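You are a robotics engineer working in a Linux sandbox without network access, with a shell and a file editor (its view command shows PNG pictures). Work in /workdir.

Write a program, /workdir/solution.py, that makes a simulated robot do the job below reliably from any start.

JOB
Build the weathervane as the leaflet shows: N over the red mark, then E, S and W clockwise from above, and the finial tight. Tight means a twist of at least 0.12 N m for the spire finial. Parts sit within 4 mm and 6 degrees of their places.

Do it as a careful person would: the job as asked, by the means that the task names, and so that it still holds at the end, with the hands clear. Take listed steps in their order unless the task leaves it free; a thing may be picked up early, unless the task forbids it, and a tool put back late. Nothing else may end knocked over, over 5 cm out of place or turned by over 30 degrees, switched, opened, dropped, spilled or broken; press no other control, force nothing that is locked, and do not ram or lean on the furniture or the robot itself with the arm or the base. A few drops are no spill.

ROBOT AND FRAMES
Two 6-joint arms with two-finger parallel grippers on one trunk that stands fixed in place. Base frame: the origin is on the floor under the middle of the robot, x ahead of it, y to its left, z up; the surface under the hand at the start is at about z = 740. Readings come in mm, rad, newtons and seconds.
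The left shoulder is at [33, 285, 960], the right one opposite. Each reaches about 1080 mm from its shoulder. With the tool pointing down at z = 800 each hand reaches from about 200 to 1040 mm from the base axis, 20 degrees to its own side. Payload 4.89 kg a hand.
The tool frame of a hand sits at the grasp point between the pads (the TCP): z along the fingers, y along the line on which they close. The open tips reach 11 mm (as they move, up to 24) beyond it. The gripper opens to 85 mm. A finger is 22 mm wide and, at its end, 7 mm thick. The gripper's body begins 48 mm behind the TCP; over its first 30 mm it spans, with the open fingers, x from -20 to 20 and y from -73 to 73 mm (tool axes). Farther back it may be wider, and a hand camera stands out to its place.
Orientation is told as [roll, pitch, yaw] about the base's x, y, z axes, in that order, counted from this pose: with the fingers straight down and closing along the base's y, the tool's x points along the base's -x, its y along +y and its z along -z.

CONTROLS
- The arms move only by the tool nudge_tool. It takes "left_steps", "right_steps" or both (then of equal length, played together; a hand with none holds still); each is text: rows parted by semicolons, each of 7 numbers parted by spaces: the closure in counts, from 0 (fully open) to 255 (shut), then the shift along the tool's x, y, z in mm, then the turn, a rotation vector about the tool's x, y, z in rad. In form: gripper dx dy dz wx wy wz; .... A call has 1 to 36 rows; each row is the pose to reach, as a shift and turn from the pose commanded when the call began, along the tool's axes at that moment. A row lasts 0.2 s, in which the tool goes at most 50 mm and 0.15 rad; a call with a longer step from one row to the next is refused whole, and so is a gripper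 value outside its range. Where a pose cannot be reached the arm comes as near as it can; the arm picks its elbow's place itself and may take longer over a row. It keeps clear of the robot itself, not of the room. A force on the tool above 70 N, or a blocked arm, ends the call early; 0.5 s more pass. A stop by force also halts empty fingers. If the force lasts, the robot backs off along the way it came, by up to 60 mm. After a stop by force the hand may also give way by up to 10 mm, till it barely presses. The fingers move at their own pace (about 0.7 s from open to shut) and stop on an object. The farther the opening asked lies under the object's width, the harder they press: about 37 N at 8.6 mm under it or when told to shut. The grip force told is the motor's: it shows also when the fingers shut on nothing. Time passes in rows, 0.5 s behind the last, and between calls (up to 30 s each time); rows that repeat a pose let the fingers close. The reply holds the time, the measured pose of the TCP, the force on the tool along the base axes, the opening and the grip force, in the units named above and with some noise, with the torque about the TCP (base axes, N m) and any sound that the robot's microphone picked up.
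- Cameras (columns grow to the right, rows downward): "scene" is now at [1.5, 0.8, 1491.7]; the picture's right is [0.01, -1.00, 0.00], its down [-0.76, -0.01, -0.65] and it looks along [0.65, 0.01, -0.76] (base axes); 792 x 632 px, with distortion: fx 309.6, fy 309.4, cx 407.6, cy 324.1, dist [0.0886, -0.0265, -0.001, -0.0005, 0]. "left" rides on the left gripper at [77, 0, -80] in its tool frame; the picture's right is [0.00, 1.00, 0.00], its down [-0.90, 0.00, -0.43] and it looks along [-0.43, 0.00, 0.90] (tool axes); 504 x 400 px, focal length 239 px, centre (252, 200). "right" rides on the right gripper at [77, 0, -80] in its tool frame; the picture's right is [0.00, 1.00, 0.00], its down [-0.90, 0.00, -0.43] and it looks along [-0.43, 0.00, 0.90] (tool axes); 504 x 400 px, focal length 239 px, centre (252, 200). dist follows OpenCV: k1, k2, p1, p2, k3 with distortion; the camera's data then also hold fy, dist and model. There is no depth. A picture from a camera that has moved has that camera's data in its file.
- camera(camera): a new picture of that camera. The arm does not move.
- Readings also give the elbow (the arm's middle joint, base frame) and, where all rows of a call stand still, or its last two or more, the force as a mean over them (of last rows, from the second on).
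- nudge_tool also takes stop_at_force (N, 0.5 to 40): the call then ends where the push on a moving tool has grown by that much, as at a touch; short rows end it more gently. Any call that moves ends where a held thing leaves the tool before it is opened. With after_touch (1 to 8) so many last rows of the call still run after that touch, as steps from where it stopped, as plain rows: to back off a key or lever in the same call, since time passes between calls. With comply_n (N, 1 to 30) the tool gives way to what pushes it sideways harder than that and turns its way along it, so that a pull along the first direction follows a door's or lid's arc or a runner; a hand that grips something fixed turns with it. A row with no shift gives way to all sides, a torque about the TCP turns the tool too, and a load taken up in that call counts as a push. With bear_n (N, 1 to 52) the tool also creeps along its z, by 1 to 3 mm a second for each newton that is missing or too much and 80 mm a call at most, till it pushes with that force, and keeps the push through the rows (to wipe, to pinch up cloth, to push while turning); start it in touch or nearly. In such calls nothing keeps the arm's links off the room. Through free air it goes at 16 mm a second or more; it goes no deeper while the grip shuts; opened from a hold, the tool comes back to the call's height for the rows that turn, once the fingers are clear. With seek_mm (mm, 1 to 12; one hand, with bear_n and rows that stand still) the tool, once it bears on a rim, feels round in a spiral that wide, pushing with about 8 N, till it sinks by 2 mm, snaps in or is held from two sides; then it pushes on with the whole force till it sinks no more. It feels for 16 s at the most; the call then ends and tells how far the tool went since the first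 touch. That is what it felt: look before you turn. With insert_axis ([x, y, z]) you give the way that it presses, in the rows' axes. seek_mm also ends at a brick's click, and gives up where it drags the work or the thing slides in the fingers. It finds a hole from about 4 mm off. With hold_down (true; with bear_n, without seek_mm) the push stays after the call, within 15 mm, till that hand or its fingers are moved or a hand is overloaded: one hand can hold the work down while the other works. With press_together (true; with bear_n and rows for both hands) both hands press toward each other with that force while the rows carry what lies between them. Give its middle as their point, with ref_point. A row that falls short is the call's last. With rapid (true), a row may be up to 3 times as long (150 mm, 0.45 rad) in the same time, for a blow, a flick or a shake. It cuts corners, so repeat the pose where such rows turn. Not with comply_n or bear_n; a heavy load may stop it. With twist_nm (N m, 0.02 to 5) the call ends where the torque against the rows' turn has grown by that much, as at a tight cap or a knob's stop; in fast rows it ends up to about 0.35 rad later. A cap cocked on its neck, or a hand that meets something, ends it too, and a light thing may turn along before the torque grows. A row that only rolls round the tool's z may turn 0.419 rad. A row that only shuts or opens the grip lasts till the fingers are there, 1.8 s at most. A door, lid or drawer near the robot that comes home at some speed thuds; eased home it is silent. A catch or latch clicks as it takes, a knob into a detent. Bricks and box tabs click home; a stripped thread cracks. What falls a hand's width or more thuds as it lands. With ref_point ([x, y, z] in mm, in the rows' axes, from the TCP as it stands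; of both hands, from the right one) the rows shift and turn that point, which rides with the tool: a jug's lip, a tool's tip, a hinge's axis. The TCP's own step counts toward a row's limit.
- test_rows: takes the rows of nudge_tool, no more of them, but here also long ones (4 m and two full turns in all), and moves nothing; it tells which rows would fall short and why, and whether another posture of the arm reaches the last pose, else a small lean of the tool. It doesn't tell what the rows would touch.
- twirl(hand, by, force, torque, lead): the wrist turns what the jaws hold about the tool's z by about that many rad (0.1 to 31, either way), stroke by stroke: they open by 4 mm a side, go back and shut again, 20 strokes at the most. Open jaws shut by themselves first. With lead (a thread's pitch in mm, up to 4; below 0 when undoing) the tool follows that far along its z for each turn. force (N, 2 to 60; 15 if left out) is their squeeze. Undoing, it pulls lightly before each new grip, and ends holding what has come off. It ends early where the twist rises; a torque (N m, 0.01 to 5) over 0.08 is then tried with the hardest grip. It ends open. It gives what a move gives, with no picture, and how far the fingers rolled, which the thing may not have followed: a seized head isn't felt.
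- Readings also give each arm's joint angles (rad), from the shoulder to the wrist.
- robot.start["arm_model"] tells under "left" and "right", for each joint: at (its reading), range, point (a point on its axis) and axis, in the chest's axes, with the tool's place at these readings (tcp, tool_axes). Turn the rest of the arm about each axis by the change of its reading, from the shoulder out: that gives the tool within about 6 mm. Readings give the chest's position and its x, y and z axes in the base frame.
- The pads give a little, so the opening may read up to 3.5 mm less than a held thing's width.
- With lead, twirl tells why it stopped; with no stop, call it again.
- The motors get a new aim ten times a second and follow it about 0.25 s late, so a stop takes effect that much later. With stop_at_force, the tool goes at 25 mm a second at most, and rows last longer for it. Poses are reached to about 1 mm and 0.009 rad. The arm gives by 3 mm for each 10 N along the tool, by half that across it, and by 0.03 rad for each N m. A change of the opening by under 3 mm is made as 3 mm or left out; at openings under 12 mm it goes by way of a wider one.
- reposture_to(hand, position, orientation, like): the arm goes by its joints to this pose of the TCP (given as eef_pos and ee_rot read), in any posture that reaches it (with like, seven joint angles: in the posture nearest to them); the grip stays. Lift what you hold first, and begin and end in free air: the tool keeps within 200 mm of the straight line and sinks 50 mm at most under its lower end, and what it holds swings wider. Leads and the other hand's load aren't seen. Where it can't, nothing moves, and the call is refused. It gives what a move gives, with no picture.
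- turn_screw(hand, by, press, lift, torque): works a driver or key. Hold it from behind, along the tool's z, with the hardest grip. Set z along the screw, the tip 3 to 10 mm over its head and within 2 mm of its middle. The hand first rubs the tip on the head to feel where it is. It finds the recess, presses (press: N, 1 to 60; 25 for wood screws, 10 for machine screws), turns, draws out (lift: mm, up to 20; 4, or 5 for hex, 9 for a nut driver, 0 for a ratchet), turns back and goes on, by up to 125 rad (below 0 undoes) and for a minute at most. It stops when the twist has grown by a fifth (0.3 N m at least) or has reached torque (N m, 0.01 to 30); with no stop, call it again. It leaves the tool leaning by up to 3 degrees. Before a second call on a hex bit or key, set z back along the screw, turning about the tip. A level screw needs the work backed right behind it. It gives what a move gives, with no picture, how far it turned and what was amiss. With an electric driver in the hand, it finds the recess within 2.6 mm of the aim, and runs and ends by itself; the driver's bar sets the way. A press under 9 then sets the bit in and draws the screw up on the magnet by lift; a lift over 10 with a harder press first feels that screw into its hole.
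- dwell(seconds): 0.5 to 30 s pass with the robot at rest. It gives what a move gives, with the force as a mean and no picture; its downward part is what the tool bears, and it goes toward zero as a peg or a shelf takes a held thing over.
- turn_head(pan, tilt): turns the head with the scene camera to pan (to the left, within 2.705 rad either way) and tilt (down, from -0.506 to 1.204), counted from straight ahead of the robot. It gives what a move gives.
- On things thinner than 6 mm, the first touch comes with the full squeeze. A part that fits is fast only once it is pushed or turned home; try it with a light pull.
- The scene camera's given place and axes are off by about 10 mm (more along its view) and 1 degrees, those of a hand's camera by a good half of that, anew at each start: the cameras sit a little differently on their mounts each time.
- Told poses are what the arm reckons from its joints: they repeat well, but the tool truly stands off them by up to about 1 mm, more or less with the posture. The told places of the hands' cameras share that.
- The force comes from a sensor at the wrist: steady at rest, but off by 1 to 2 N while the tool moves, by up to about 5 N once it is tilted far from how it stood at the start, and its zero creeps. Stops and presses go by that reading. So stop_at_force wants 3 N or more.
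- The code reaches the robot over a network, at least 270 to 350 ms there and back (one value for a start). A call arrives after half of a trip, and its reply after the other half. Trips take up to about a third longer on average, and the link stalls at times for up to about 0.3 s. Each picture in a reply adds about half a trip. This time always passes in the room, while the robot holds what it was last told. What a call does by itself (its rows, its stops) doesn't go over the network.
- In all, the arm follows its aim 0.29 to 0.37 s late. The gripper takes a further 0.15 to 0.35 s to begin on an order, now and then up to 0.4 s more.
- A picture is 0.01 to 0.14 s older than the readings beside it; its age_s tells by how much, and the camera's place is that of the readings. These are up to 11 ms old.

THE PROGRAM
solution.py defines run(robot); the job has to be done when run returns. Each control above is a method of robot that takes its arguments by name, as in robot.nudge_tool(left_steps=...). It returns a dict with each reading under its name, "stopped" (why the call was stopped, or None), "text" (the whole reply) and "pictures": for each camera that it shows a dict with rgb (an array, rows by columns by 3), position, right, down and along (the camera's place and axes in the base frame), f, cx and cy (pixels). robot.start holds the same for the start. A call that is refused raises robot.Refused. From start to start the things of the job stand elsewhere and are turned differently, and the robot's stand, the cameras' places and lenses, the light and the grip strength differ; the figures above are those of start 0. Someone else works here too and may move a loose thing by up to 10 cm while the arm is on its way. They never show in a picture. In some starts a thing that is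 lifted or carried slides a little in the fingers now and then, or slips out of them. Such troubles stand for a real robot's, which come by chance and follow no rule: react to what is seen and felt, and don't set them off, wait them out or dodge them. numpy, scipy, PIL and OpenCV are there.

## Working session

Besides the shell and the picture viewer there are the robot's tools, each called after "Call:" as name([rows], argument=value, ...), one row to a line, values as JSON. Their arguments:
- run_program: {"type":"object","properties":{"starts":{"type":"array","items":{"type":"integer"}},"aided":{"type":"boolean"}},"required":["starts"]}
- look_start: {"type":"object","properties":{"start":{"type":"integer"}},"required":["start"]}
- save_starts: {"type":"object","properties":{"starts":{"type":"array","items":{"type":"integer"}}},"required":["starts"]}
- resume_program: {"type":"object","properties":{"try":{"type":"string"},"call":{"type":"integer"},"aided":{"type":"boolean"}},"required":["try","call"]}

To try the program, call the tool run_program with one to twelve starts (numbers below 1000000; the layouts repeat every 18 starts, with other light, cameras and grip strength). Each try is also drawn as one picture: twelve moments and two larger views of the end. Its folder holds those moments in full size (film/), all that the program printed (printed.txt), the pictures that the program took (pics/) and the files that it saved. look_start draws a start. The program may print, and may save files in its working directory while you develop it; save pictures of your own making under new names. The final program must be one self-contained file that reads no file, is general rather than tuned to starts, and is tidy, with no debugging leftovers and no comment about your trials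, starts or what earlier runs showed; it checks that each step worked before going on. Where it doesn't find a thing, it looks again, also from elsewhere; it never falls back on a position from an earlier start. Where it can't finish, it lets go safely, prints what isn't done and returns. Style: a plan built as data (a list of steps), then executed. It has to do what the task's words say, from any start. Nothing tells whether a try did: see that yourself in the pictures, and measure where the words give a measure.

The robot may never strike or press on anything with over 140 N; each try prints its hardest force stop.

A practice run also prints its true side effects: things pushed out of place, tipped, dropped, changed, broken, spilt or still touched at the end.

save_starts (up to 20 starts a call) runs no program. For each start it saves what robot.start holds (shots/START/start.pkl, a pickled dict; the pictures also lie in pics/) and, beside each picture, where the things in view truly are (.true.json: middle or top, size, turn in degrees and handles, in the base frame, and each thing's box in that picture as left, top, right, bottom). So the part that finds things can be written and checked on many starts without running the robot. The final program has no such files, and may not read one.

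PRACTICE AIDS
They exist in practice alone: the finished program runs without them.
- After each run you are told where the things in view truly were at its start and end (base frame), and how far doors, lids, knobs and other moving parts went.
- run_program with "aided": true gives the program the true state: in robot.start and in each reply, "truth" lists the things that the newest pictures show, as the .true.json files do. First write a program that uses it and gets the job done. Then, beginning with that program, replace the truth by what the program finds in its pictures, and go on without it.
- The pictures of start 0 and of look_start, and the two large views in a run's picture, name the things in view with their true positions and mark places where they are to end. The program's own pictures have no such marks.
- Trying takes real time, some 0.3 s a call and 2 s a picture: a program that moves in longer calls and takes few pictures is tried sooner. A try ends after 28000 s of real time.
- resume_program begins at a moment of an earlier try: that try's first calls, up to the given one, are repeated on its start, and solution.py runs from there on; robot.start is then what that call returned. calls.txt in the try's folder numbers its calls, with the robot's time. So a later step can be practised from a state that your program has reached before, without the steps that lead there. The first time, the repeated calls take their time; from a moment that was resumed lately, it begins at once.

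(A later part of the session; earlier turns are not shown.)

```bash
cd /workdir/dev && cat s0_dev.py s1_geometry.py s2_shapes.py
```

```text
import pickle, time, re, base64
np.set_printoptions(precision=1, suppress=True, linewidth=200)
VERBOSE = False
TRUTH = {}
LOG = []
SHOTS = []
NAMES={'foot':'weathervane foot','large globe':'large globe','hub':'compass hub','small globe':'small globe','ring':'nylon bearing ring','arrow':'wind arrow','N':'north arm','E':'east arm','S':'south arm','W':'west arm','finial':'spire finial','globe board':'globe board','letter board':'letter board','leaflet':'weathervane leaflet'}
def note(*a):
    t = ' '.join('%.2f' % x if isinstance(x, (float, np.floating)) else str(x) for x in a)
    LOG.append(t)
    with open('log.txt', 'a') as f: f.write('[%d] %s\n' % (len(SHOTS) - 1, t))
def keep(arm, reply):
    TRUTH.update({t['name']: t for t in reply.get('truth') or []})
    p = dict(reply['pictures'][arm.hand]); p.update(hand=arm.hand, tool=arm.tool, gap=arm.gap, tag='', truth=dict(TRUTH), correction=arm.camera.correction, tone=arm.camera.tone, load=arm.load and arm.load.frame, frames=dict(DEV['builder'].bench.frames), table=DEV['builder'].bench.table, mounted=list(DEV['builder'].mounted))
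    p['rgb'] = None
    SHOTS.append(p)
    with open('shots.pkl', 'ab') as f: pickle.dump(p, f)
DEV = {}
def against(n, f):
    t = TRUTH.get(NAMES[n])
    if not t: return '%s@%s' % (n, f[:3, 3])
    P = SHAPES[n].points; c = (P.min(0) + P.max(0)) / 2
    return '%s d%s tilt %.0f/%d yaw %.1f' % (n, carried(f, c) - t['centre'], angle_between(f[:3, 2], UP), t['tilt'], wrapped(heading(f[:3, 0]) - t['yaw'], 90 if n == 'hub' else 360) if n not in GLOBES + ('ring', 'finial') else 0)

"""Builds the weathervane in the leaflet's order.

Every thing on the table has a model made of convex solids. The hand cameras
are calibrated on the foot, the models are fitted to their pictures, and each
part is gripped, measured again in the fingers, lowered on to its seat by feel
and checked there. Lengths are in mm, angles in degrees unless named otherwise,
and poses are 4 x 4 matrices.
"""
from collections import namedtuple
from functools import cached_property, lru_cache, reduce
from itertools import islice, product

import cv2
import numpy as np
from scipy.optimize import linear_sum_assignment
from scipy.spatial import ConvexHull, cKDTree
from scipy.spatial.transform import Rotation

TABLE = 740.0
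UP = np.array([0.0, 0.0, 1.0])


class Trouble(Exception):
    """A step went otherwise than it should."""


# ---------------------------------------------------------------- geometry

def pose(rotation=None, position=(0, 0, 0)):
    result = np.eye(4)
    if rotation is not None:
        result[:3, :3] = rotation
    result[:3, 3] = position
    return result


def shift(x=0.0, y=0.0, z=0.0):
    return pose(None, (x, y, z))


def turn(axis, degrees):
    return pose(Rotation.from_euler(axis, degrees, degrees=True).as_matrix())


def screw(step):
    """The pose given by a shift and a rotation vector in rad."""
    return pose(Rotation.from_rotvec(step[3:]).as_matrix(), step[:3])


def unscrew(frame):
    return np.r_[frame[:3, 3], Rotation.from_matrix(frame[:3, :3]).as_rotvec()]


def inverse(frame):
    return pose(frame[:3, :3].T, -frame[:3, :3].T @ frame[:3, 3])


def carried(frame, points):
    return np.asarray(points) @ frame[:3, :3].T + frame[:3, 3]


def unit(vectors):
    return vectors / (np.linalg.norm(vectors, axis=-1, keepdims=True) + 1e-12)


def angle_between(a, b):
    return np.degrees(np.arccos(np.clip(unit(a) @ unit(b), -1, 1)))


def wrapped(degrees, period=360):
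    return (degrees + period / 2) % period - period / 2


def heading(vector):
    return np.degrees(np.arctan2(vector[1], vector[0]))


def difference(a, b):
    """How far apart two poses are, in mm and in degrees."""
    step = unscrew(inverse(a) @ b)
    return np.linalg.norm(step[:3]), np.degrees(np.linalg.norm(step[3:]))


def between(a, b, share):
    return a @ screw(share * unscrew(inverse(a) @ b))


def pointed(frame, axis):
    """The frame swung about its origin so that its z lies along the axis."""
    swing = unit(np.cross(frame[:3, 2], axis)) * np.radians(angle_between(frame[:3, 2], axis))
    return pose(Rotation.from_rotvec(swing).as_matrix() @ frame[:3, :3], frame[:3, 3])


def tool_pose(position, facing=0.0, slant=0.0):
    """Fingers down, then slanted towards the heading with the camera underneath."""
    return shift(*position) @ turn("z", facing) @ turn("y", 180 - slant)


# ---------------------------------------------------------------- shapes

PAINTS = ("wood", "copper", "brass", "green", "red", "dark", "white", "steel", "paper", "hole")


class Solid:
    """A convex piece of one paint. The dark floor of a hole opens along `facing`."""

    def __init__(self, points, paint, facing=None):
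        self.points = np.asarray(points, float)
        self.paint = paint
        self.facing = facing
        self.hull = ConvexHull(self.points)
        self.planes = np.unique(self.hull.equations.round(5), axis=0)
        self.middle = self.points.mean(0)
        self.radius = np.linalg.norm(self.points - self.middle, axis=1).max()

    def placed(self, frame):
        facing = None if self.facing is None else frame[:3, :3] @ self.facing
        return Solid(carried(frame, self.points), self.paint, facing)

    def shows(self, eye):
        return self.facing is None or unit(eye - self.middle) @ self.facing > 0.6

    def entry(self, eye, rays):
        """The distance along each unit ray to the solid; infinite where the ray misses."""
        distance = np.full(len(rays), np.inf)
        near = np.linalg.norm(np.cross(rays, self.middle - eye), axis=1) < self.radius
        if near.any() and self.shows(eye):
            slope = rays[near] @ self.planes[:, :3].T
            cut = -(self.planes @ np.r_[eye, 1]) / np.where(slope == 0, 1e-12, slope)
            first = np.where(slope < 0, cut, 0).max(1)
            last = np.where(slope >= 0, cut, np.inf).min(1)
            sunk = 0 if self.facing is None else 6
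            distance[near] = np.where(first < last, first - sunk, np.inf)
        return distance

    def holds(self, points):
        return (points @ self.planes[:, :3].T + self.planes[:, 3]).max(1) < 0

    def scatter(self, count, random):
        """Random points of the surface and their normals."""
        corners, normals = self.points[self.hull.simplices], self.hull.equations[:, :3]
        areas = np.linalg.norm(np.cross(corners[:, 1] - corners[:, 0], corners[:, 2] - corners[:, 0]), axis=1)
        if self.facing is not None:
            areas = areas * (normals @ self.facing > 0.9)
        picks = np.searchsorted(np.cumsum(areas), (np.arange(count) + 0.5) / count * areas.sum())
        return np.einsum("nk,nkj->nj", random.dirichlet((1, 1, 1), count), corners[picks]), normals[picks]

    def surface(self, spacing):
        points = []
        for a, b, c in self.points[self.hull.simplices]:
            n = int(max(np.linalg.norm(d) for d in (a - b, b - c, c - a)) / spacing * 1.5) + 1
            u, v = np.triu_indices(n + 1)
            points.append(a + np.outer(u / n, b - c) + np.outer(v / n, c - a))
        points = np.vstack(points)
        return points[np.unique(np.floor(points / spacing), axis=0, return_index=True)[1]]


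class Shape:
    """A thing's solids, with its origin at the middle of its seating face and z up."""

    def __init__(self, solids, spacing=2.5):
        self.solids = solids
        self.spacing = spacing
        self.points = np.vstack([s.points for s in solids])
        self.boxes = np.array([(s.points.min(0), s.points.max(0)) for s in solids])
        self.middle = self.boxes[0].mean(0)
        self.balls = np.array([(*s.middle, s.radius) for s in solids])

    def in_line(self, eye, rays):
        """The solids that some of the unit rays may meet."""
        towards = self.balls[:, :3] - eye
        nearest = (towards @ rays.T).max(1)
        met = (towards ** 2).sum(1) - np.maximum(nearest, 0) ** 2 < self.balls[:, 3] ** 2
        return [solid for solid, hit in zip(self.solids, met) if hit]

    @cached_property
    def surface(self):
        return np.vstack([s.surface(self.spacing) for s in self.solids if s.facing is None])

    @cached_property
    def skin(self):
        """Outer points with their normals and paints; small solids get more than their share."""
        random = np.random.default_rng(0)
        shares = np.sqrt([s.hull.area for s in self.solids])
        rows = []
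        for solid, share in zip(self.solids, shares / shares.sum()):
            points, normals = solid.scatter(int(500 * share) + 1, random)
            for other in self.solids:
                if other is not solid and solid.facing is None:
                    sunk = 0 if other.facing is None else (points - other.middle) @ other.facing
                    probes = points + 0.3 * normals if other.facing is None else (
                        points - np.outer(np.where(abs(sunk) < 3, sunk, 0), other.facing))
                    outside = ~other.holds(probes)
                    points, normals = points[outside], normals[outside]
            rows.append(np.c_[points, normals, np.full(len(points), PAINTS.index(solid.paint))])
        rows = np.vstack(rows).astype(np.float32)
        return rows[:, :3], rows[:, 3:6], rows[:, 6].astype(int)


def box(xs, ys, zs, paint, facing=None):
    return Solid(list(product(xs, ys, zs)), paint, facing)


def square(half, zs, paint, facing=None):
    return box((-half, half), (-half, half), zs, paint, facing)


def lathe(profile, paint, facing=None, sides=24):
    """A solid of revolution about z, from (radius, height) pairs."""
    angles = np.arange(sides) * 2 * np.pi / sides
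    return Solid([(r * np.cos(a), r * np.sin(a), z) for r, z in profile for a in angles], paint, facing)


def post(radius, zs, paint, facing=None):
    return lathe([(radius, z) for z in zs], paint, facing)


def rod(radius, xs, z, paint):
    return post(radius, xs, paint).placed(shift(z=z) @ turn("y", 90))


def plate(outline, half, paint):
    """An upright sheet, from the (x, z) corners of its outline."""
    return Solid([(x, y, z) for x, z in outline for y in (-half, half)], paint)


def strokes(line, width, half, paint):
    """The upright sheets that draw a polyline of (x, z) points."""
    sheets = []
    for a, b in zip(np.array(line[:-1], float), np.array(line[1:], float)):
        side = unit(b - a)[::-1] * (width / 2, -width / 2)
        sheets.append(plate([a - side, a + side, b - side, b + side], half, paint))
    return sheets


def globe(radius, height, bore, sunk):
    rim = np.arcsin(height / 2 / radius)
    profile = [(radius * np.cos(a), height / 2 + radius * np.sin(a)) for a in np.linspace(-rim, rim, 15)]
    return Shape([lathe(profile, "copper", sides=32),
                  post(bore, (height - sunk - 0.1, height - sunk), "hole", UP),
                  post(bore, (sunk, sunk + 0.1), "hole", -UP)])


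def foot_shape():
    def frustum(levels, paint):
        return Solid([(x * half, y * half, z) for half, z in levels for x in (-1, 1) for y in (-1, 1)], paint)
    mark = [(x, y, z) for x, y in ((42.5, 18.2), (42.5, -18.2), (68, 0)) for z in (14, 14.5)]
    return Shape([frustum(((40.4, 14), (12.1, 50)), "green"), Solid(mark, "red"),
                  frustum(((68.5, 0), (70, 1.5), (70, 12.4), (68.4, 14)), "dark"),
                  square(4.5, (50, 126), "steel"), post(4, (126, 210.4), "steel"),
                  lathe([(2.8, 210.4), (2.8, 218.5), (1.8, MAST_TOP)], "steel")])


def hub_shape():
    spoke = [box((11, 26), (-3.5, 3.5), (0, 13), "brass"),
             square(6.5, (0, SOCKET_TOP), "brass").placed(shift(SOCKET_OUT)),
             square(3.4, (SOCKET_TOP - 2.1, SOCKET_TOP - 2), "hole", UP).placed(shift(SOCKET_OUT))]
    return Shape([post(12, (0, 26), "brass")]
                 + [s.placed(turn("z", a)) for a in (0, 90, 180, 270) for s in spoke])


def letter_shape(lines, paint):
    """A letter arm, with its origin at the root of the peg and x towards the letter."""
    return Shape([box((-5, 23), (-6, 6), (0, 12), "brass"), square(3, (-20, 0), "brass"),
                  box((23, 79.5), (-2.4, 2.4), (3, 9), "brass")]
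                 + [s for line in lines for s in strokes(line, 5, 1.5, paint)])


def arrow_shape():
    feather = [(-x, 22.3 + side * z) for x, z in ((46, 0), (67, 14), (88, 19.5), (111.5, 16), (135, 0))
               for side in (-1, 1)]
    return Shape([post(8.5, (0, 33.3), "brass"), post(4.3, (33.2, 33.3), "hole", UP),
                  rod(3, (-71, -8), 22.3, "copper"), rod(3, (8, 87), 22.3, "copper"),
                  plate([(81, 5.8), (81, 38.8), (126, 22.3)], 2, "brass"), plate(feather, 0.7, "green")])


def board_shape(half_x, half_y, pegs):
    return Shape([box((-half_x, half_x), (-half_y, half_y), (0, 18), "wood")]
                 + [peg.placed(shift(x, y, 18)) for x, y, peg in pegs], 4.0)


MAST_TOP = 219.5
SOCKET_OUT = 32.0
SOCKET_TOP = 20.0
LETTER_SOCKETS = [(x, y) for x in (-96, 29) for y in (-75, 75)]
RING_PEG, ARROW_PEG = (-7.5, 10), (-12.5, 95)

SHAPES = {
    "foot": foot_shape(),
    "large globe": globe(28, 52, 6.7, 2.2),
    "hub": hub_shape(),
    "N": letter_shape([[(51, 9), (51, 45), (77, 9), (77, 45)]], "red"),
    "E": letter_shape([[(51, 9), (51, 45)], [(51, 42.5), (79.5, 42.5)], [(51, 27), (74, 27)],
                       [(51, 11.5), (79.5, 11.5)]], "dark"),
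    "S": letter_shape([[(78, 37.7), (72, 42.5), (56, 42.5), (51, 37), (51, 32), (56, 27), (72, 27),
                        (77, 22), (77, 17), (72, 11.5), (56, 11.5), (50, 16.3)]], "dark"),
    "W": letter_shape([[(48, 45), (55.8, 9), (64, 37), (72.2, 9), (80, 45)]], "dark"),
    "small globe": globe(19.8, 36, 4.4, 2.4),
    "ring": Shape([post(11, (0, 12), "white")]),
    "arrow": arrow_shape(),
    "finial": Shape([lathe([(11.4, 0), (11.4, 12.5), (4, 18)], "brass"),
                     lathe([(3.5, 18), (7.2, 24.5), (0.7, 44)], "brass")]),
    "globe board": board_shape(102.5, 125, [(-42, -76, post(4, (0, 20), "wood")),
                                            (66.5, -89, post(6, (0, 20), "wood")),
                                            (67, 0.5, post(4, (0, 20), "wood")),
                                            (*RING_PEG, post(5, (0, 10), "wood")),
                                            (*ARROW_PEG, post(6, (0, 14), "wood"))]),
    "letter board": board_shape(120, 110, [(x, y, square(7.8, (0, 17.8), "wood")) for x, y in LETTER_SOCKETS]),
    "leaflet": Shape([Solid([(x, y + dy, z) for x in (-210, 210) for y, z in ((-96, 0), (38, 265))
                             for dy in (0, 3)], "paper"),
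                      Solid([(x, y, z) for x in (-170, 170) for y, z in ((-88, 0), (96, 0), (22, 215))],
                            "steel")], 8.0),
}
LETTERS = ("N", "E", "S", "W")
GLOBES = ("large globe", "small globe")
FLAT = ("foot", "leaflet", "globe board", "letter board")
STOCK = {"globe board": [(("ring",), shift(*RING_PEG, 28)), (("arrow",), shift(*ARROW_PEG, 32))],
         "letter board": [(LETTERS, shift(x, y, 36)) for x, y in LETTER_SOCKETS]}
```

```bash
cd /workdir/dev && cat s3_vision.py
```

```text
# ---------------------------------------------------------------- pictures

MOUNT = shift(77, 0, -80.4) @ turn("y", -25.49) @ turn("z", 90)
Thing = namedtuple("Thing", "shape frame")
Outline = namedtuple("Outline", "points pixels normals paints")


def ramp(values, low, high):
    return np.clip((values - low) / (high - low), 0, 1)


class Camera:
    """What is learnt of a hand camera: its offset from the told place, and the table's colour in it."""

    def __init__(self):
        self.correction = np.eye(4)
        self.tone = np.zeros(3, np.float32)

    def balance(self, views):
        spots = np.array(list(product(range(400, 1000, 15), range(-500, 500, 15), [TABLE])))
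        colours = np.log(np.vstack([view.read(view.smooth, spots)[view.sees(spots)] for view in views]) + 6)
        self.tone = np.median(colours - colours[:, 1:2], axis=0) + np.median(colours[:, 1])


class View:
    """A picture of a hand camera, with the hand's pose and opening at that moment."""

    def __init__(self, picture, camera, tcp, gap):
        self.smooth = cv2.GaussianBlur(picture["rgb"].astype(np.float32), (0, 0), 0.6)
        self.size = np.array(self.smooth.shape[1::-1])
        self.focal = picture["f"]
        self.centre = np.array([picture["cx"], picture["cy"]]) - 0.5
        axes = np.c_[picture["right"], picture["down"], picture["along"]]
        self.tool = pose(axes @ MOUNT[:3, :3].T, tcp)
        self.camera = camera
        self.hand = Thing(hand_shape(round(gap)), self.tool)

    @property
    def frame(self):
        return self.tool @ MOUNT @ self.camera.correction

    def project(self, local):
        """Pixels of points in the camera's frame."""
        return local[..., :2] / np.maximum(local[..., 2:], 5) * self.focal + self.centre

    def pixels(self, points):
        return self.project(carried(inverse(self.frame), points))

    def rays(self, pixels):
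        return unit(np.c_[(pixels - self.centre) / self.focal, np.ones(len(pixels))]) @ self.frame[:3, :3].T

    def read(self, image, points):
        columns, rows = np.clip(self.pixels(points).round(), 0, self.size - 1).astype(int).T
        return image[rows, columns]

    def sees(self, points):
        return self.read(self.open, points) > 0

    def cover(self, things):
        """The pixels that the things' solids cover, for each paint."""
        masks = np.zeros((len(PAINTS), *self.size[::-1]), np.uint8)
        for shape, frame in things:
            for solid in shape.solids:
                local = carried(inverse(self.frame) @ frame, solid.points)
                if local[:, 2].max() > 20:
                    corners = cv2.convexHull(self.project(local).round().astype(np.int32))
                    cv2.fillConvexPoly(masks[PAINTS.index(solid.paint)], corners, 1)
        return masks

    @property
    def open(self):
        """The pixels that show the room rather than the hand."""
        hidden = cv2.dilate(self.cover([self.hand]).max(0), np.ones((5, 5)))
        return np.pad(1 - hidden[1:-1, 1:-1], 1)

    @cached_property
    def paints(self):
        """For each paint and pixel, how much the pixel looks like that paint, from 0 to 1."""
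        r, light, b = np.moveaxis(np.log(self.smooth + 6) - self.camera.tone, 2, 0)
        warm, yellow = r - light, light - b
        green = ramp(-warm, 0.14, 0.28) * ramp(yellow, -0.2, -0.1)
        red = ramp(warm - 1.2 * yellow, 0.25, 0.45)
        copper = ramp(warm - 0.7 * yellow, 0.05, 0.12) * ramp(warm, 0.14, 0.22) * (1 - red)
        brass = ramp(yellow - warm, 0.08, 0.18) * ramp(yellow, 0.12, 0.22) * (1 - green)
        plain = np.clip(1 - green - red - copper - brass, 0, 1)
        dark = plain * ramp(-light, 0.5, 0.8) * ramp(-warm - yellow, -0.4, -0.25)
        wood = (plain - dark) * ramp(warm + yellow, 0.08, 0.18)
        grey = plain - dark - wood
        around = cv2.medianBlur(self.smooth[:, :, 1].astype(np.uint8), 81) + 6.0
        white = grey * ramp(0.3 * np.log((self.smooth[:, :, 1] + 6) / around) - yellow, 0.04, 0.08)
        steel = grey * ramp(-warm - yellow, 0.05, 0.12) * ramp(-light, -0.1, 0.1)
        sheet = grey * ramp(-yellow, 0.02, 0.05) * ramp(light, -0.3, -0.1)
        ink = cv2.morphologyEx(self.smooth[:, :, 1], cv2.MORPH_BLACKHAT, np.ones((7, 7))) > 20
        paper = cv2.morphologyEx(sheet, cv2.MORPH_CLOSE, np.ones((9, 9)))
        paper *= ramp(cv2.GaussianBlur(paper * ink, (0, 0), 20), 0.005, 0.02)
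        closed = cv2.morphologyEx(light, cv2.MORPH_CLOSE, np.ones((31, 31)))
        hole = ramp(closed - light, 0.25, 0.55) * ramp(-light, 0.6, 1.0)
        return np.array([wood, copper * (1 - hole / 2), brass, green, red, dark, white, steel, paper, hole],
                        np.float32)

    def evidence(self, others):
        """What speaks for and against each paint; nothing where the hand or other things are seen."""
        masks = np.array([cv2.dilate(mask, np.ones((5, 5))) for mask in self.cover(others)])
        return (self.paints - 0.3) * self.open * (1 - np.minimum(2 * (masks * self.paints).max(0), 1))

    def cast(self, things, pixels):
        """For each pixel the distance to the first solid of the things, and that solid."""
        rays = self.rays(pixels)
        depth, first = np.full(len(rays), np.inf), np.full(len(rays), None)
        for shape, frame in (self.hand, *things):
            eye, local = carried(inverse(frame), self.frame[:3, 3]), rays @ frame[:3, :3]
            for solid in shape.in_line(eye, local):
                entry = solid.entry(eye, local)
                first[entry < depth] = solid
                depth = np.minimum(depth, entry)
        return depth, first

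    def outline(self, thing, others):
        """Visible points of the thing's outlines, with their outward normals in the picture."""
        to_camera = inverse(self.frame) @ thing.frame
        eye = inverse(to_camera)[:3, 3]
        points, normals, solids = [], [], []
        for solid in thing.shape.solids:
            local = carried(to_camera, solid.points)
            if local[:, 2].min() < 10 or not solid.shows(eye):
                continue
            pixels = self.project(local)
            a = cv2.convexHull(pixels.astype(np.float32), returnPoints=False)[:, 0]
            b = np.roll(a, -1)
            lengths = np.linalg.norm(pixels[b] - pixels[a], axis=1)
            ends = np.cumsum(lengths)
            marks = np.arange(1, ends[-1], max(2, ends[-1] / 250))
            edge = np.searchsorted(ends, marks)
            share = ((ends[edge] - marks) / lengths[edge])[:, None]
            points.append(solid.points[a[edge]] * share + solid.points[b[edge]] * (1 - share))
            normals.append(unit(pixels[b[edge]] - pixels[a[edge]])[:, ::-1] * (1, -1))
            solids += [solid] * len(edge)
        if not solids:
            return None
        points, normals, solids = np.vstack(points), np.vstack(normals), np.array(solids)
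        pixels = self.project(carried(to_camera, points))
        depth, met = self.cast([thing, *others], np.vstack([pixels - 0.4 * normals, pixels + 2 * normals]))
        count = len(points)
        keep = (met[:count] == solids) & [not b or b.paint != a.paint for a, b in zip(solids, met[count:])]
        keep &= ((depth[count:] > np.linalg.norm(points - eye, axis=1) - 6)
                 | [s.facing is not None for s in solids])
        keep &= ((pixels > 3) & (pixels < self.size - 4)).all(1)
        paints = np.array([PAINTS.index(s.paint) for s in solids])
        return Outline(points[keep], pixels[keep], normals[keep], paints[keep]) if keep.any() else None

    def edges(self, line, reach):
        """How far along its normal each outline point's edge lies, and how clear that edge is."""
        steps = np.arange(-reach - 3, reach + 3.1, 0.5)
        spots = (line.pixels[:, None] + line.normals[:, None] * steps[:, None]).astype(np.float32)
        colour = cv2.remap(self.smooth, spots, None, cv2.INTER_CUBIC, borderMode=cv2.BORDER_REPLICATE)
        change = colour[:, 7:-5] - colour[:, 5:-7]
        grey = change.mean(2, keepdims=True)
        strength = np.sqrt(grey[..., 0] ** 2 + 4 * ((change - grey) ** 2).sum(2))
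        columns, rows = np.moveaxis(np.clip(spots.round(), 0, self.size - 1).astype(int), 2, 0)
        paint = self.paints[line.paints[:, None], rows, columns]
        inside = np.maximum(paint[:, 2:-10], paint[:, 4:-8])
        trust = 0.1 + np.clip(inside - np.minimum(paint[:, 9:-3], paint[:, 12:]), 0, 1)
        steps, each = steps[6:-6], np.arange(len(spots))
        peak = (strength[:, 1:-1] >= np.maximum(strength[:, :-2], strength[:, 2:]))
        merit = (np.sqrt(strength) * trust * np.exp(-(steps / reach) ** 2))[:, 1:-1] * peak
        best = 1 + merit.argmax(1)
        before, top, after = (strength[each, best + k] for k in (-1, 0, 1))
        offset = steps[best] + 0.25 * np.clip((before - after) / np.minimum(before - 2 * top + after, -1e-6), -1, 1)
        return offset, peak.any(1) * ramp(top, 0, 8) ** 2 * np.minimum(2 * trust[each, best], 1)


@lru_cache(maxsize=None)
def hand_shape(gap):
    return Shape([Solid(corners, "dark") for corners in box_corners(np.delete(hand_boxes(gap), (3, 4, 5), axis=0))])


# ---------------------------------------------------------------- fitting

def fit(thing, views, others, slack, pivot=None, reaches=(6, 4, 3, 2), camera=None):
    """The pose that lays the thing's outlines on the pictures' edges, and the share of them that match.

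    slack holds the expected shifts and turns along the pivot's axes. A given camera is calibrated too.
    """
    shape, frame = thing
    pivot = frame @ shift(*shape.middle) if pivot is None else pivot
    stiffness = 1 / np.r_[slack[:3], np.radians(slack[3:]), 8, 8, 8, 0.012, 0.012, 0.012] ** 2
    moved, matched = np.zeros(6), 0.0
    for reach in reaches:
        rows = []
        for view in views:
            line = view.outline(Thing(shape, frame), others)
            if line:
                local = carried(inverse(view.frame) @ frame, line.points)
                pull = np.c_[line.normals, -(line.normals * local[:, :2]).sum(1) / local[:, 2]]
                pull *= view.focal / local[:, 2:]
                to_pivot = inverse(pivot @ screw(moved)) @ view.frame
                along = pull @ to_pivot[:3, :3].T
                mount = -np.c_[pull, np.cross(local, pull)] * (view.camera is camera)
                rows.append(np.c_[along, np.cross(carried(to_pivot, local), along), mount,
                                  np.transpose(view.edges(line, reach))])
        if not rows:
            return frame, 0.0
        slopes, offsets, clarity = np.split(np.vstack(rows), (12, 13), axis=1)
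        offsets, clarity = offsets[:, 0], clarity[:, 0]
        so_far = np.r_[moved, unscrew(camera.correction) if camera else np.zeros(6)]
        step = np.zeros(12)
        for scale in reach / np.array([2, 2, 3, 4, 4, 4]):
            weights = 0.25 * clarity / (1 + ((offsets - slopes @ step) / scale) ** 2)
            step = np.linalg.solve(slopes.T @ (slopes * weights[:, None]) + np.diag(stiffness),
                                   slopes.T @ (weights * offsets) - stiffness * so_far)
        moved = unscrew(screw(moved) @ screw(step[:6]))
        frame = pivot @ screw(moved) @ inverse(pivot) @ thing.frame
        if camera:
            camera.correction = camera.correction @ screw(step[6:])
        matched = np.mean(clarity * (abs(offsets - slopes @ step) < 1.2))
    return frame, matched


def support(thing, views, others):
    """The share of the thing's visible skin that shows its paint; zero if too little is in view."""
    points, normals, paints = thing.shape.skin
    points, normals = carried(thing.frame, points), normals @ thing.frame[:3, :3].T
    seen = total = 0.0
    for view in views:
        sight = view.frame[:3, 3] - points
        distance = np.linalg.norm(sight, axis=1)
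        weights = np.maximum((unit(sight) * normals).sum(1), 0) * view.sees(points)
        weights *= view.cast([thing, *others], view.pixels(points))[0] > distance - 8
        seen += weights @ view.read(np.moveaxis(view.paints, 0, 2), points)[np.arange(len(points)), paints]
        total += weights.sum()
    return seen / total if total > 10 else 0.0


def scores(shape, frames, clues):
    """For each pose, how much the clues (pairs of view and evidence) speak for the shape standing so."""
    points, normals, paints = shape.skin
    result = np.zeros(len(frames))
    for view, evidence in clues:
        relative = (inverse(view.frame) @ frames).astype(np.float32)
        x, y, z = np.moveaxis(relative[:, :3, :3] @ points.T + relative[:, :3, 3:], 1, 0)
        zoom = np.float32(view.focal) / np.maximum(z, 5)
        columns, rows = (np.clip(a * zoom + np.float32(c + 0.5), 0, n - 1).astype(np.int32)
                         for a, c, n in zip((x, y), view.centre, view.size))
        sight = -np.einsum("nji,nj->ni", relative[:, :3, :3], relative[:, :3, 3]) - shape.middle
        result += (np.maximum(unit(sight) @ normals.T, 0) * evidence[paints, rows, columns]).sum(1)
    return result


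def jiggled(frames, middle, spread, random):
    """The poses shifted and turned at random about a point of theirs, along the room's axes."""
    steps = random.normal(size=(len(frames), 6)) * spread
    result = frames.copy()
    result[:, :3, :3] = Rotation.from_rotvec(steps[:, 3:], degrees=True).as_matrix() @ frames[:, :3, :3]
    result[:, :3, 3] += steps[:, :3] + (frames - result)[:, :3, :3] @ middle
    return result


def anneal(shape, frames, clues, spread):
    """The best pose that grows out of the given ones by ever finer random changes, and its score."""
    random = np.random.default_rng(0)
    for share in (1, 0.7, 0.5, 0.35, 0.25, 0.15, 0.1):
        frames = frames[np.argsort(-scores(shape, frames, clues))[:20]]
        quarters = [frames[:3] @ shift(*shape.middle) @ turn("z", a) @ shift(*-shape.middle) for a in (90, 180, 270)]
        parents = np.repeat(np.vstack([frames, *quarters]), 10, axis=0)
        frames = np.vstack([frames, *quarters, jiggled(parents, shape.middle, share * np.array(spread), random)])
    final = scores(shape, frames, clues)
    return frames[final.argmax()], final.max()


def sightings(shape, clues, spots, count):
    """The spots of a grid where most views show the paint of the shape's first solid."""
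    solid = shape.solids[0]
    flat = spots.reshape(-1, 3)
    votes = sum(view.read(evidence[PAINTS.index(solid.paint)], flat) for view, evidence in clues)
    blur = solid.radius / 3 / np.linalg.norm(spots[1, 0, 0] - spots[0, 0, 0])
    votes = cv2.GaussianBlur(np.maximum(votes, 0).reshape(spots.shape[:3]), (0, 0), blur).ravel()
    found = []
    while len(found) < count and votes.max() > 0.1:
        found.append(flat[votes.argmax()])
        votes[np.linalg.norm((flat - found[-1])[:, :2], axis=1) < max(30, solid.radius)] = 0
    return found
```

```bash
cd /workdir/dev && cat s4_arm.py
```

```text
# ---------------------------------------------------------------- arms

SIDE = {"left": 1, "right": -1}
FULL_GAP = 85.0


def arm_skeleton(hand, tool):
    """The wrist roll in rad and balls (x, y, z, radius) that cover the arm; None if out of reach."""
    side = SIDE[hand]
    base = np.array([60.0, 420.0 * side, 960.0])
    pointing = tool[:3, 2]
    wrist = tool[:3, 3] - 242 * pointing
    radius = np.linalg.norm((wrist - base)[:2])
    if radius < 200:
        return None
    swing = np.radians(heading(wrist - base)) + side * np.arcsin(134 / radius)
    ahead = np.array([np.cos(swing), np.sin(swing), 0.0])
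    across = np.cross(UP, ahead)
    link = np.cross(pointing, across)
    if np.linalg.norm(link) < 0.3:
        return None
    link = unit(link)
    knuckle = wrist - 100 * link
    out, high = (knuckle - base) @ ahead, knuckle[2] - base[2]
    span = np.hypot(out, high)
    if not 220 < span < 808:
        return None
    rise = np.arctan2(high, out) + np.arccos((425 ** 2 + span ** 2 - 392 ** 2) / (850 * span))
    level = np.cross(link, pointing)
    roll = np.arctan2(np.cross(level, tool[:3, 1]) @ pointing, level @ tool[:3, 1])
    if abs(roll) > 2.9:
        return None
    inward = -side * across
    elbow = base + 425 * (np.cos(rise) * ahead + np.sin(rise) * UP)
    links = ((base + 138 * inward, elbow + 138 * inward, 70, 8),
             (elbow + 150 * inward, elbow, 70, 4),
             (elbow, knuckle - 127 * inward, 52, 10),
             (knuckle - 140 * inward, knuckle, 52, 5),
             (knuckle - 15 * link, wrist, 52, 4),
             (wrist - 15 * pointing, wrist + 95 * pointing, 48, 4))
    return roll, np.vstack([np.c_[np.linspace(a, b, n), np.full(n, r)] for a, b, r, n in links])


def tip_reach(gap):
    """How far the finger tips stand beyond the TCP at this opening."""
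    return 24 - 13 * min(1.0, max(gap, 0.0) / FULL_GAP) ** 2.4


def hand_boxes(gap):
    """Boxes (low corner, high corner) that cover the hand, in the tool frame."""
    tip, half = tip_reach(gap), gap / 2
    boxes = [((-20, -27, -64), (20, 27, -48)), ((-20, -43, -110), (20, 43, -62)),
             ((-38, -38, -150), (38, 38, -100)), ((-53, -19, -122), (-27, 19, -81)),
             ((62, -13, -114), (92, 13, -81)), ((35, -6, -125), (66, 6, -98))]
    finger = [((-11, half, tip - 38), (11, half + 7.5, tip)),
              ((-8, half, tip - 44), (8, half + 15, tip - 5)),
              ((-16, half + 1, tip - 58), (16, half + 20, tip - 36)),
              ((-16, half + 10, tip - 62), (16, half + 33, tip - 42)),
              ((-20, 8 + half / 3, -95), (20, 60 + half / 3, tip - 56))]
    boxes += finger + [((a[0], -b[1], a[2]), (b[0], -a[1], b[2])) for a, b in finger]
    return np.array(boxes, float)


def box_corners(boxes):
    picks = np.array(list(product((0, 1), repeat=3)))
    return boxes[:, picks, np.arange(3)]


class Obstacles:
    """What an arm has to keep clear of: the things, the table, the walls beyond it and the other arm."""

    def __init__(self, things, table, floor, other_arm):
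        self.floor = floor
        self.points = np.vstack([np.zeros((1, 3))] + [carried(frame, shape.surface) for shape, frame in things])
        self.tree = cKDTree(self.points)
        self.other_arm = other_arm
        self.low, self.high = np.array([-200, table[0, 1] - 150]), table[1] + 25

    def to_boxes(self, frame, boxes):
        """The distance from each box to the nearest thing or the table, up to 25 mm."""
        corners = box_corners(boxes)
        least = np.minimum(carried(frame, corners)[:, :, 2].min(1) - self.floor, 25)
        low, high = corners.min((0, 1)) - 25, corners.max((0, 1)) + 25
        near = self.tree.query_ball_point(carried(frame, (low + high) / 2), np.linalg.norm(high - low) / 2)
        local = carried(inverse(frame), self.points[near])
        local = local[((local > low) & (local < high)).all(1)]
        if len(local):
            outside = np.maximum(np.maximum(boxes[:, :1] - local, local - boxes[:, 1:]), 0)
            least = np.minimum(least, np.sqrt((outside ** 2).sum(2).min(1)))
        return least

    def to_arm(self, hand, tool):
        """The arm's clearance less a margin; minus infinity where it cannot reach."""
        skeleton = arm_skeleton(hand, tool)
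        if skeleton is None:
            return -np.inf
        balls = skeleton[1]
        things = np.minimum(self.tree.query(balls[:, :3], distance_upper_bound=120)[0], balls[:, 2] - TABLE)
        things = (things - balls[:, 3]).min()
        balls = np.vstack([balls, hand_balls(tool)])
        walls = (np.minimum(balls[:, :2] - self.low, self.high - balls[:, :2]) - balls[:, 3:]).min()
        trunk = (np.linalg.norm(balls[-15:, :2], axis=1) - balls[-15:, 3]).min() - 170
        apart = np.linalg.norm(balls[:, None, :3] - self.other_arm[:, :3], axis=2)
        return min(things - 8, walls, trunk, (apart - balls[:, 3:] - self.other_arm[:, 3]).min() - 15)

    def clearances(self, hand, tool, gap, load=None):
        """The clearances of the arm, of each of the hand's boxes and of the load's."""
        arm = self.to_arm(hand, tool)
        if arm == -np.inf:
            return np.array([arm])
        carrying = self.to_boxes(tool @ load.frame, load.shape.boxes) if load else []
        return np.r_[arm, self.to_boxes(tool, hand_boxes(gap)), carrying]

    def tightness(self, hand, tools, gap):
        """A cost that grows as the hand passes closer to things; infinite where it is too close."""
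        least = 25.0
        for tool in tools:
            least = np.minimum(least, self.clearances(hand, tool, gap))
            if least.min() < 1:
                return np.inf
        return np.sum(20 / least - 0.8)

    def way(self, hand, start, goal, gap, load):
        """The shortest of some ways between two poses that is clear, as a list of poses; or None."""
        def raised(tool, height):
            return shift(z=max(0, height - tool[2, 3])) @ tool

        heights = (880, 950, 1020, 1090, 1160)
        waypoints = [pose(tool[:3, :3], (600, 150 * SIDE[hand], 1100)) for tool in (start, goal, tool_pose(UP))]
        stops = [start, goal, *waypoints] + [raised(tool, h) for tool in (start, goal) for h in heights]
        margins = [self.clearances(hand, tool, gap, load) - 1 for tool in (start, goal)]

        def clear(tool):
            """Near its ends a way may be as tight as they are."""
            eased = [margin + 0.1 * np.dot(difference(end, tool), (1, 2)) for end, margin in zip(stops, margins)]
            return (self.clearances(hand, tool, gap, load) > np.minimum(np.minimum(*eased), 15)).all()

        @lru_cache(maxsize=None)
        def leg(a, b):
            poses = route(hand, stops[a], stops[b], 15)
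            if poses and all(map(clear, poses)):
                poses = route(hand, stops[a], stops[b])
                return poses and poses + poses[-1:]
            return None

        def length(chain):
            return sum(difference(stops[a], stops[b])[0] + 20 for a, b in zip(chain, chain[1:]))

        ups, downs = ([[]] + [[first + k] for k, h in enumerate(heights) if h > tool[2, 3] + 10]
                      for first, tool in ((5, start), (5 + len(heights), goal)))
        chains = [[0, *up, *across, *down, 1] for up, across, down in product(ups, ([], [2], [3], [4]), downs)]
        for chain in sorted(chains, key=length):
            if all(leg(a, b) for a, b in zip(chain, chain[1:])):
                return [p for a, b in zip(chain, chain[1:]) for p in leg(a, b)]
        return None


def hand_balls(tool):
    return np.c_[carried(tool, [(0, 0, -45), (20, 0, -100)]), (80, 80)]


def route(hand, start, goal, step=45.0):
    """Poses along a straight line, turning the way round that the wrist allows; None if none does."""
    swing = unscrew(pose(goal[:3, :3] @ start[:3, :3].T))[3:]
    for spin in (0, -np.sign(swing[2]) * 2 * np.pi):
        def at(share):
            rotation = Rotation.from_rotvec(spin * share * UP) * Rotation.from_rotvec(swing * share)
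            return pose(rotation.as_matrix() @ start[:3, :3], start[:3, 3] + share * (goal - start)[:3, 3])
        fastest = max(difference(at(s), at(s + 0.05))[1] for s in np.arange(0, 1, 0.05)) * 20
        count = max(1, int(np.ceil(max(difference(start, goal)[0] / step, fastest / 7.8))))
        poses = [at((i + 1) / count) for i in range(count)]
        skeletons = [arm_skeleton(hand, p) for p in poses]
        if all(skeletons) and np.all(np.abs(np.diff([s[0] for s in skeletons])) < 1):
            return poses
    return None


class Arm:
    """One arm: its readings, its camera, what it holds, and its elementary moves."""

    def __init__(self, robot, hand):
        self.robot = robot
        self.hand = hand
        self.readings = robot.start
        self.aim = self.tool
        self.closure = 0
        self.camera = Camera()
        self.load = None

    @property
    def tool(self):
        rotation = Rotation.from_euler("xyz", self.readings[self.hand + "_ee_rot"]).as_matrix()
        return pose(rotation, self.readings[self.hand + "_eef_pos"]) @ turn("y", 180)

    @property
    def gap(self):
        return self.readings[self.hand + "_finger_gap"]

    @property
    def force(self):
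        return np.array(self.readings[self.hand + "_wrist_force"])

    @property
    def balls(self):
        skeleton = arm_skeleton(self.hand, self.tool)
        return np.vstack([hand_balls(self.tool)] + ([skeleton[1]] if skeleton else []))

    def play(self, poses, **options):
        """Runs through the poses; returns why the arm was stopped, or None."""
        while poses:
            steps = [unscrew(inverse(self.aim) @ p) for p in poses[:20]]
            rows = "; ".join(" ".join([str(self.closure)] + [f"{v:.5f}" for v in s]) for s in steps)
            self.readings = self.robot.nudge_tool(**{self.hand + "_steps": rows}, **options)
            self.aim, poses = poses[len(steps) - 1], poses[len(steps):]
            off, askew = difference(self.aim, self.tool)
            if self.readings["stopped"] or off > 8 or askew > 3:
                note(self.hand, "stop", re.sub("; the commanded.*|stopped in | .(left|right) hand.|on the tool changed.*", "", self.readings["stopped"] or ""), unscrew(inverse(self.aim) @ self.tool)[:3], self.force)  # dev
                self.aim = self.tool
                return self.readings["stopped"] or "the arm fell short"
            if not options and not poses:
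                self.aim = between(self.aim, self.tool, 0.25)
        return None

    def line(self, goal, step=30.0, **options):
        distance, angle = difference(self.aim, goal)
        count = max(1, int(np.ceil(max(distance / step, angle / 7.8))))
        return self.play([between(self.aim, goal, (i + 1) / count) for i in range(count)] + [goal], **options)

    def rest(self):
        """The force on the tool, as a mean at a standstill."""
        self.readings = self.robot.dwell(seconds=0.5)
        return self.force

    def set_gap(self, gap):
        self.closure = int(np.clip(round(255 * (1 - gap / FULL_GAP)), 0, 255))
        self.play([self.aim])

    def view(self):
        picture = self.robot.camera(camera=self.hand)
        keep(self, picture)  # dev
        return View(picture["pictures"][self.hand], self.camera, self.tool[:3, 3], self.gap)
```

```bash
cd /workdir/dev && cat s5_world.py s6_grips.py
```

```text
# ---------------------------------------------------------------- the bench

FAIR = 0.3
UPRIGHT = [np.eye(4)]
ANYHOW = UPRIGHT + [turn("x", 90), turn("x", -90), turn("y", 90), turn("y", -90), turn("x", 180)]


@lru_cache(maxsize=None)
def telltale(name):
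    """The solids by which a thing is sought. What a board's pegs hold tells its ends apart."""
    if name not in FLAT[1:]:
        return SHAPES[name]
    return Shape(SHAPES[name].solids[:1]
                 + [SHAPES[names[0]].solids[0].placed(place) for names, place in STOCK.get(name, ())])


class Bench:
    """Where the things on the table are, as far as the pictures have shown it."""

    def __init__(self):
        self.frames = {}
        self.table = np.array([[250.0, -540.0], [1030.0, 540.0]])

    def find_edges(self, views):
        """Moves the bounds of the table top, which begin at a safe guess, to where its colour ends."""
        for end, axis, lines in ((1, 0, range(950, 1400, 4)), (1, 1, range(480, 850, 4)),
                                 (0, 0, range(100, 500, 4)), (0, 1, range(-900, -450, 4))):
            along = range(400, 1000, 10) if axis else range(-300, 500, 10)
            spots = np.array(list(product(lines, along, [TABLE])))[:, [axis, 1 - axis, 2]]
            outward = np.eye(3)[axis] * (12 if end else -12)
            steps, counts = np.zeros((2, len(spots)))
            for view in views:
                r, light, b = np.moveaxis(np.log(cv2.blur(view.smooth, (3, 3)) + 6) - view.camera.tone, 2, 0)
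                table = np.exp(-((r - b) / 0.08) ** 2 - (light / 0.6) ** 2)
                seen = view.sees(spots - outward) & view.sees(spots + outward)
                steps += seen * (view.read(table, spots - outward) - view.read(table, spots + outward))
                counts += seen
            contrast = steps.reshape(len(lines), -1).sum(1) / (counts.reshape(len(lines), -1).sum(1) + 10)
            if contrast.max() > 0.2:
                self.table[end, axis] = lines[contrast.argmax()]

    def things(self, but=()):
        return [Thing(SHAPES[name], frame) for name, frame in self.frames.items() if name not in but]

    def refine(self, name, frame, views, but=()):
        """The fitted pose, and how well it explains the pictures, from 0 to 1."""
        shape, others = SHAPES[name], self.things([name, *but])
        slack = (10, 10, 0.3, 0.01, 0.01, 5) if name in FLAT else (5, 5, 5, 8, 8, 8)
        reaches = (24, 16, 12, 8, 5, 3, 2) if name == "leaflet" else (6, 4, 3, 2)
        frame, matched = fit(Thing(shape, frame), views, others, slack, reaches=reaches)
        if name in GLOBES and frame[2, 2] < 0:
            frame = frame @ shift(*shape.middle) @ turn("x", 180) @ shift(*-shape.middle)
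        return frame, matched * support(Thing(telltale(name), frame), views, self.things([name, *but, *STOCK]))

    def places(self, names, clues):
        """Where to try for such things: on the pegs that usually hold them, and where their paint is seen."""
        shape, flat = telltale(names[0]), names[0] in FLAT
        places = [carried(self.frames[board] @ place, shape.middle) for board in STOCK if board in self.frames
                  for held, place in STOCK[board] if names[0] in held]
        axes = [np.arange(low, high, 10 if flat else 4) for low, high in self.table.T]
        heights = TABLE + np.array([shape.middle[2]] if flat else (6, 18, 30, 42, 54))
        spots = np.stack(np.meshgrid(*axes, heights, indexing="ij"), axis=3)
        return places + [spot for spot in sightings(shape, clues, spots, 3 if flat else 8)
                         if all(np.linalg.norm(spot - place) > 25 for place in places)]

    def settle(self, name, place, clues, postures):
        """The pose near a place that the clues speak for most, for each posture."""
        shape = telltale(name)
        size = shape.solids[0].radius
        spread = (size / 8, size / 8, 0, 0, 0, 8) if name in FLAT else (4, 4, 4, 7, 7, 10)
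        random = np.random.default_rng(0)
        found = []
        for posture in postures:
            frames = np.array([shift(*place) @ turn("z", yaw) @ posture @ shift(*-shape.middle)
                               for yaw in range(0, 360, 6)])
            frames = jiggled(np.repeat(frames, 12, axis=0), shape.middle, spread, random)
            found.append(anneal(shape, frames, clues, spread))
        return [frame for frame, _ in sorted(found, key=lambda pair: -pair[1])]

    def find(self, names, views, postures=UPRIGHT, least=FAIR):
        """Looks all over the table for things that resemble each other; returns those that it found."""
        clues = [(view, view.evidence(self.things([*names, *STOCK]))) for view in views]
        tries = [[max((self.refine(name, frame, views, names)
                       for frame in self.settle(name, place, clues, postures)[:3]), key=lambda pair: pair[1])
                  for name in names] for place in self.places(names, clues)]
        merits = np.array([[merit for _, merit in row] for row in tries]).reshape(-1, len(names))
        found = {names[k]: tries[i][k][0] for i, k in zip(*linear_sum_assignment(-merits)) if merits[i, k] > least}
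        self.frames.update(found)
        note("find", names, merits.max(0) if merits.size else None, [against(n, f) for n, f in found.items()])  # dev
        return found


def read_letter(frame, views):
    """Which letter the arm at this pose bears; None if no view shows it from the side."""
    view = max(views, key=lambda v: abs(unit(v.frame[:3, 3] - carried(frame, (64, 0, 27))) @ frame[:3, 1]))
    spots = np.array(list(product(range(45, 84), [0], range(12, 48))), float)
    seen = view.sees(carried(frame, spots))
    if abs(unit(view.frame[:3, 3] - carried(frame, (64, 0, 27))) @ frame[:3, 1]) < 0.4 or seen.mean() < 0.8:
        return None
    drawn = {name: np.any([solid.holds(spots) for solid in SHAPES[name].solids], axis=0) for name in LETTERS}
    likeness = {name: max(np.corrcoef(drawn[name][seen], -np.log(6 + view.read(
        view.smooth[:, :, 1], carried(frame, spots[seen] + (dx, 0, dz)))))[0, 1]
        for dx, dz in product(range(-2, 3), range(-3, 4))) for name in LETTERS}
    note("letter", (100 * np.array(list(likeness.values()))).astype(int))  # dev
    return max(likeness, key=likeness.get) if max(likeness.values()) > 0.45 else None


# ---------------------------------------------------------------- grips

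Grip = namedtuple("Grip", "cost tool width")
AROUND = range(0, 360, 15)
QUARTERS = range(0, 360, 90)


def pinch(cost, point, facing, slant, width, floor):
    """A grip on a point of an upright part, drawn back till the finger tips stand at the floor's height."""
    lean = np.radians(slant)
    lowest = point[2] - tip_reach(width) * np.cos(lean) - 11 * abs(np.sin(lean))
    return Grip(cost, tool_pose(point, facing, slant) @ shift(z=-max(0, floor - lowest) / np.cos(lean)), width)


@lru_cache(maxsize=None)
def grips(name):
    """The tool poses in which a part can be held, in its own frame."""
    if name in GLOBES:
        width, back = (56, 7) if name == "large globe" else (39, 11)
        return [Grip(abs(slant) / 8, tool_pose(SHAPES[name].middle, facing, slant) @ shift(z=-back), width)
                for facing in AROUND for slant in (0, 20, 30, 37, 44, 52, 65, 80)]
    if name == "hub":
        return [pinch(slant / 8 + floor, (0, 0, 14), facing, slant, 77, floor)
                for facing in QUARTERS for slant in (0, 20, 35, 42, 50) for floor in (3, 6, 9)]
    if name in LETTERS:
        return [pinch(abs(slant) / 3, (12, 0, 6), facing, slant, 12, 2.2) for facing in (0, 180) for slant in (0, 15)]
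    if name == "arrow":
        return [pinch(abs(slant) / 3, (0, 0, 22), facing, slant, 17, 9) for facing in (0, 180) for slant in (0, 15)]
    if name == "ring":
        return [pinch(abs(slant) / 3, (0, 0, 6), facing, slant, 22, 1.8) for facing in AROUND for slant in (0, 15)]
    return [pinch(0, (0, 0, 6), facing, 0, 23, 3) for facing in AROUND]


def opening(width):
    return min(FULL_GAP, width + 12)


def awkwardness(hand, tool):
    """A cost for a pose that turns the wrist far or lies across the other arm's side."""
    skeleton = arm_skeleton(hand, tool)
    if skeleton is None:
        return np.inf
    return skeleton[0] ** 2 + max(0, -SIDE[hand] * tool[1, 3]) / 25


def view_pose(target, distance, facing, slant):
    """The tool pose that shows the target between the middle of the picture and the side away from the fingers."""
    tool = tool_pose((0, 0, 0), facing, slant)
    dip = np.radians(12 + slant / 4)
    return shift(*(target - carried(tool, MOUNT[:3, 3] + distance * np.array([-np.sin(dip), 0, np.cos(dip)])))) @ tool
```

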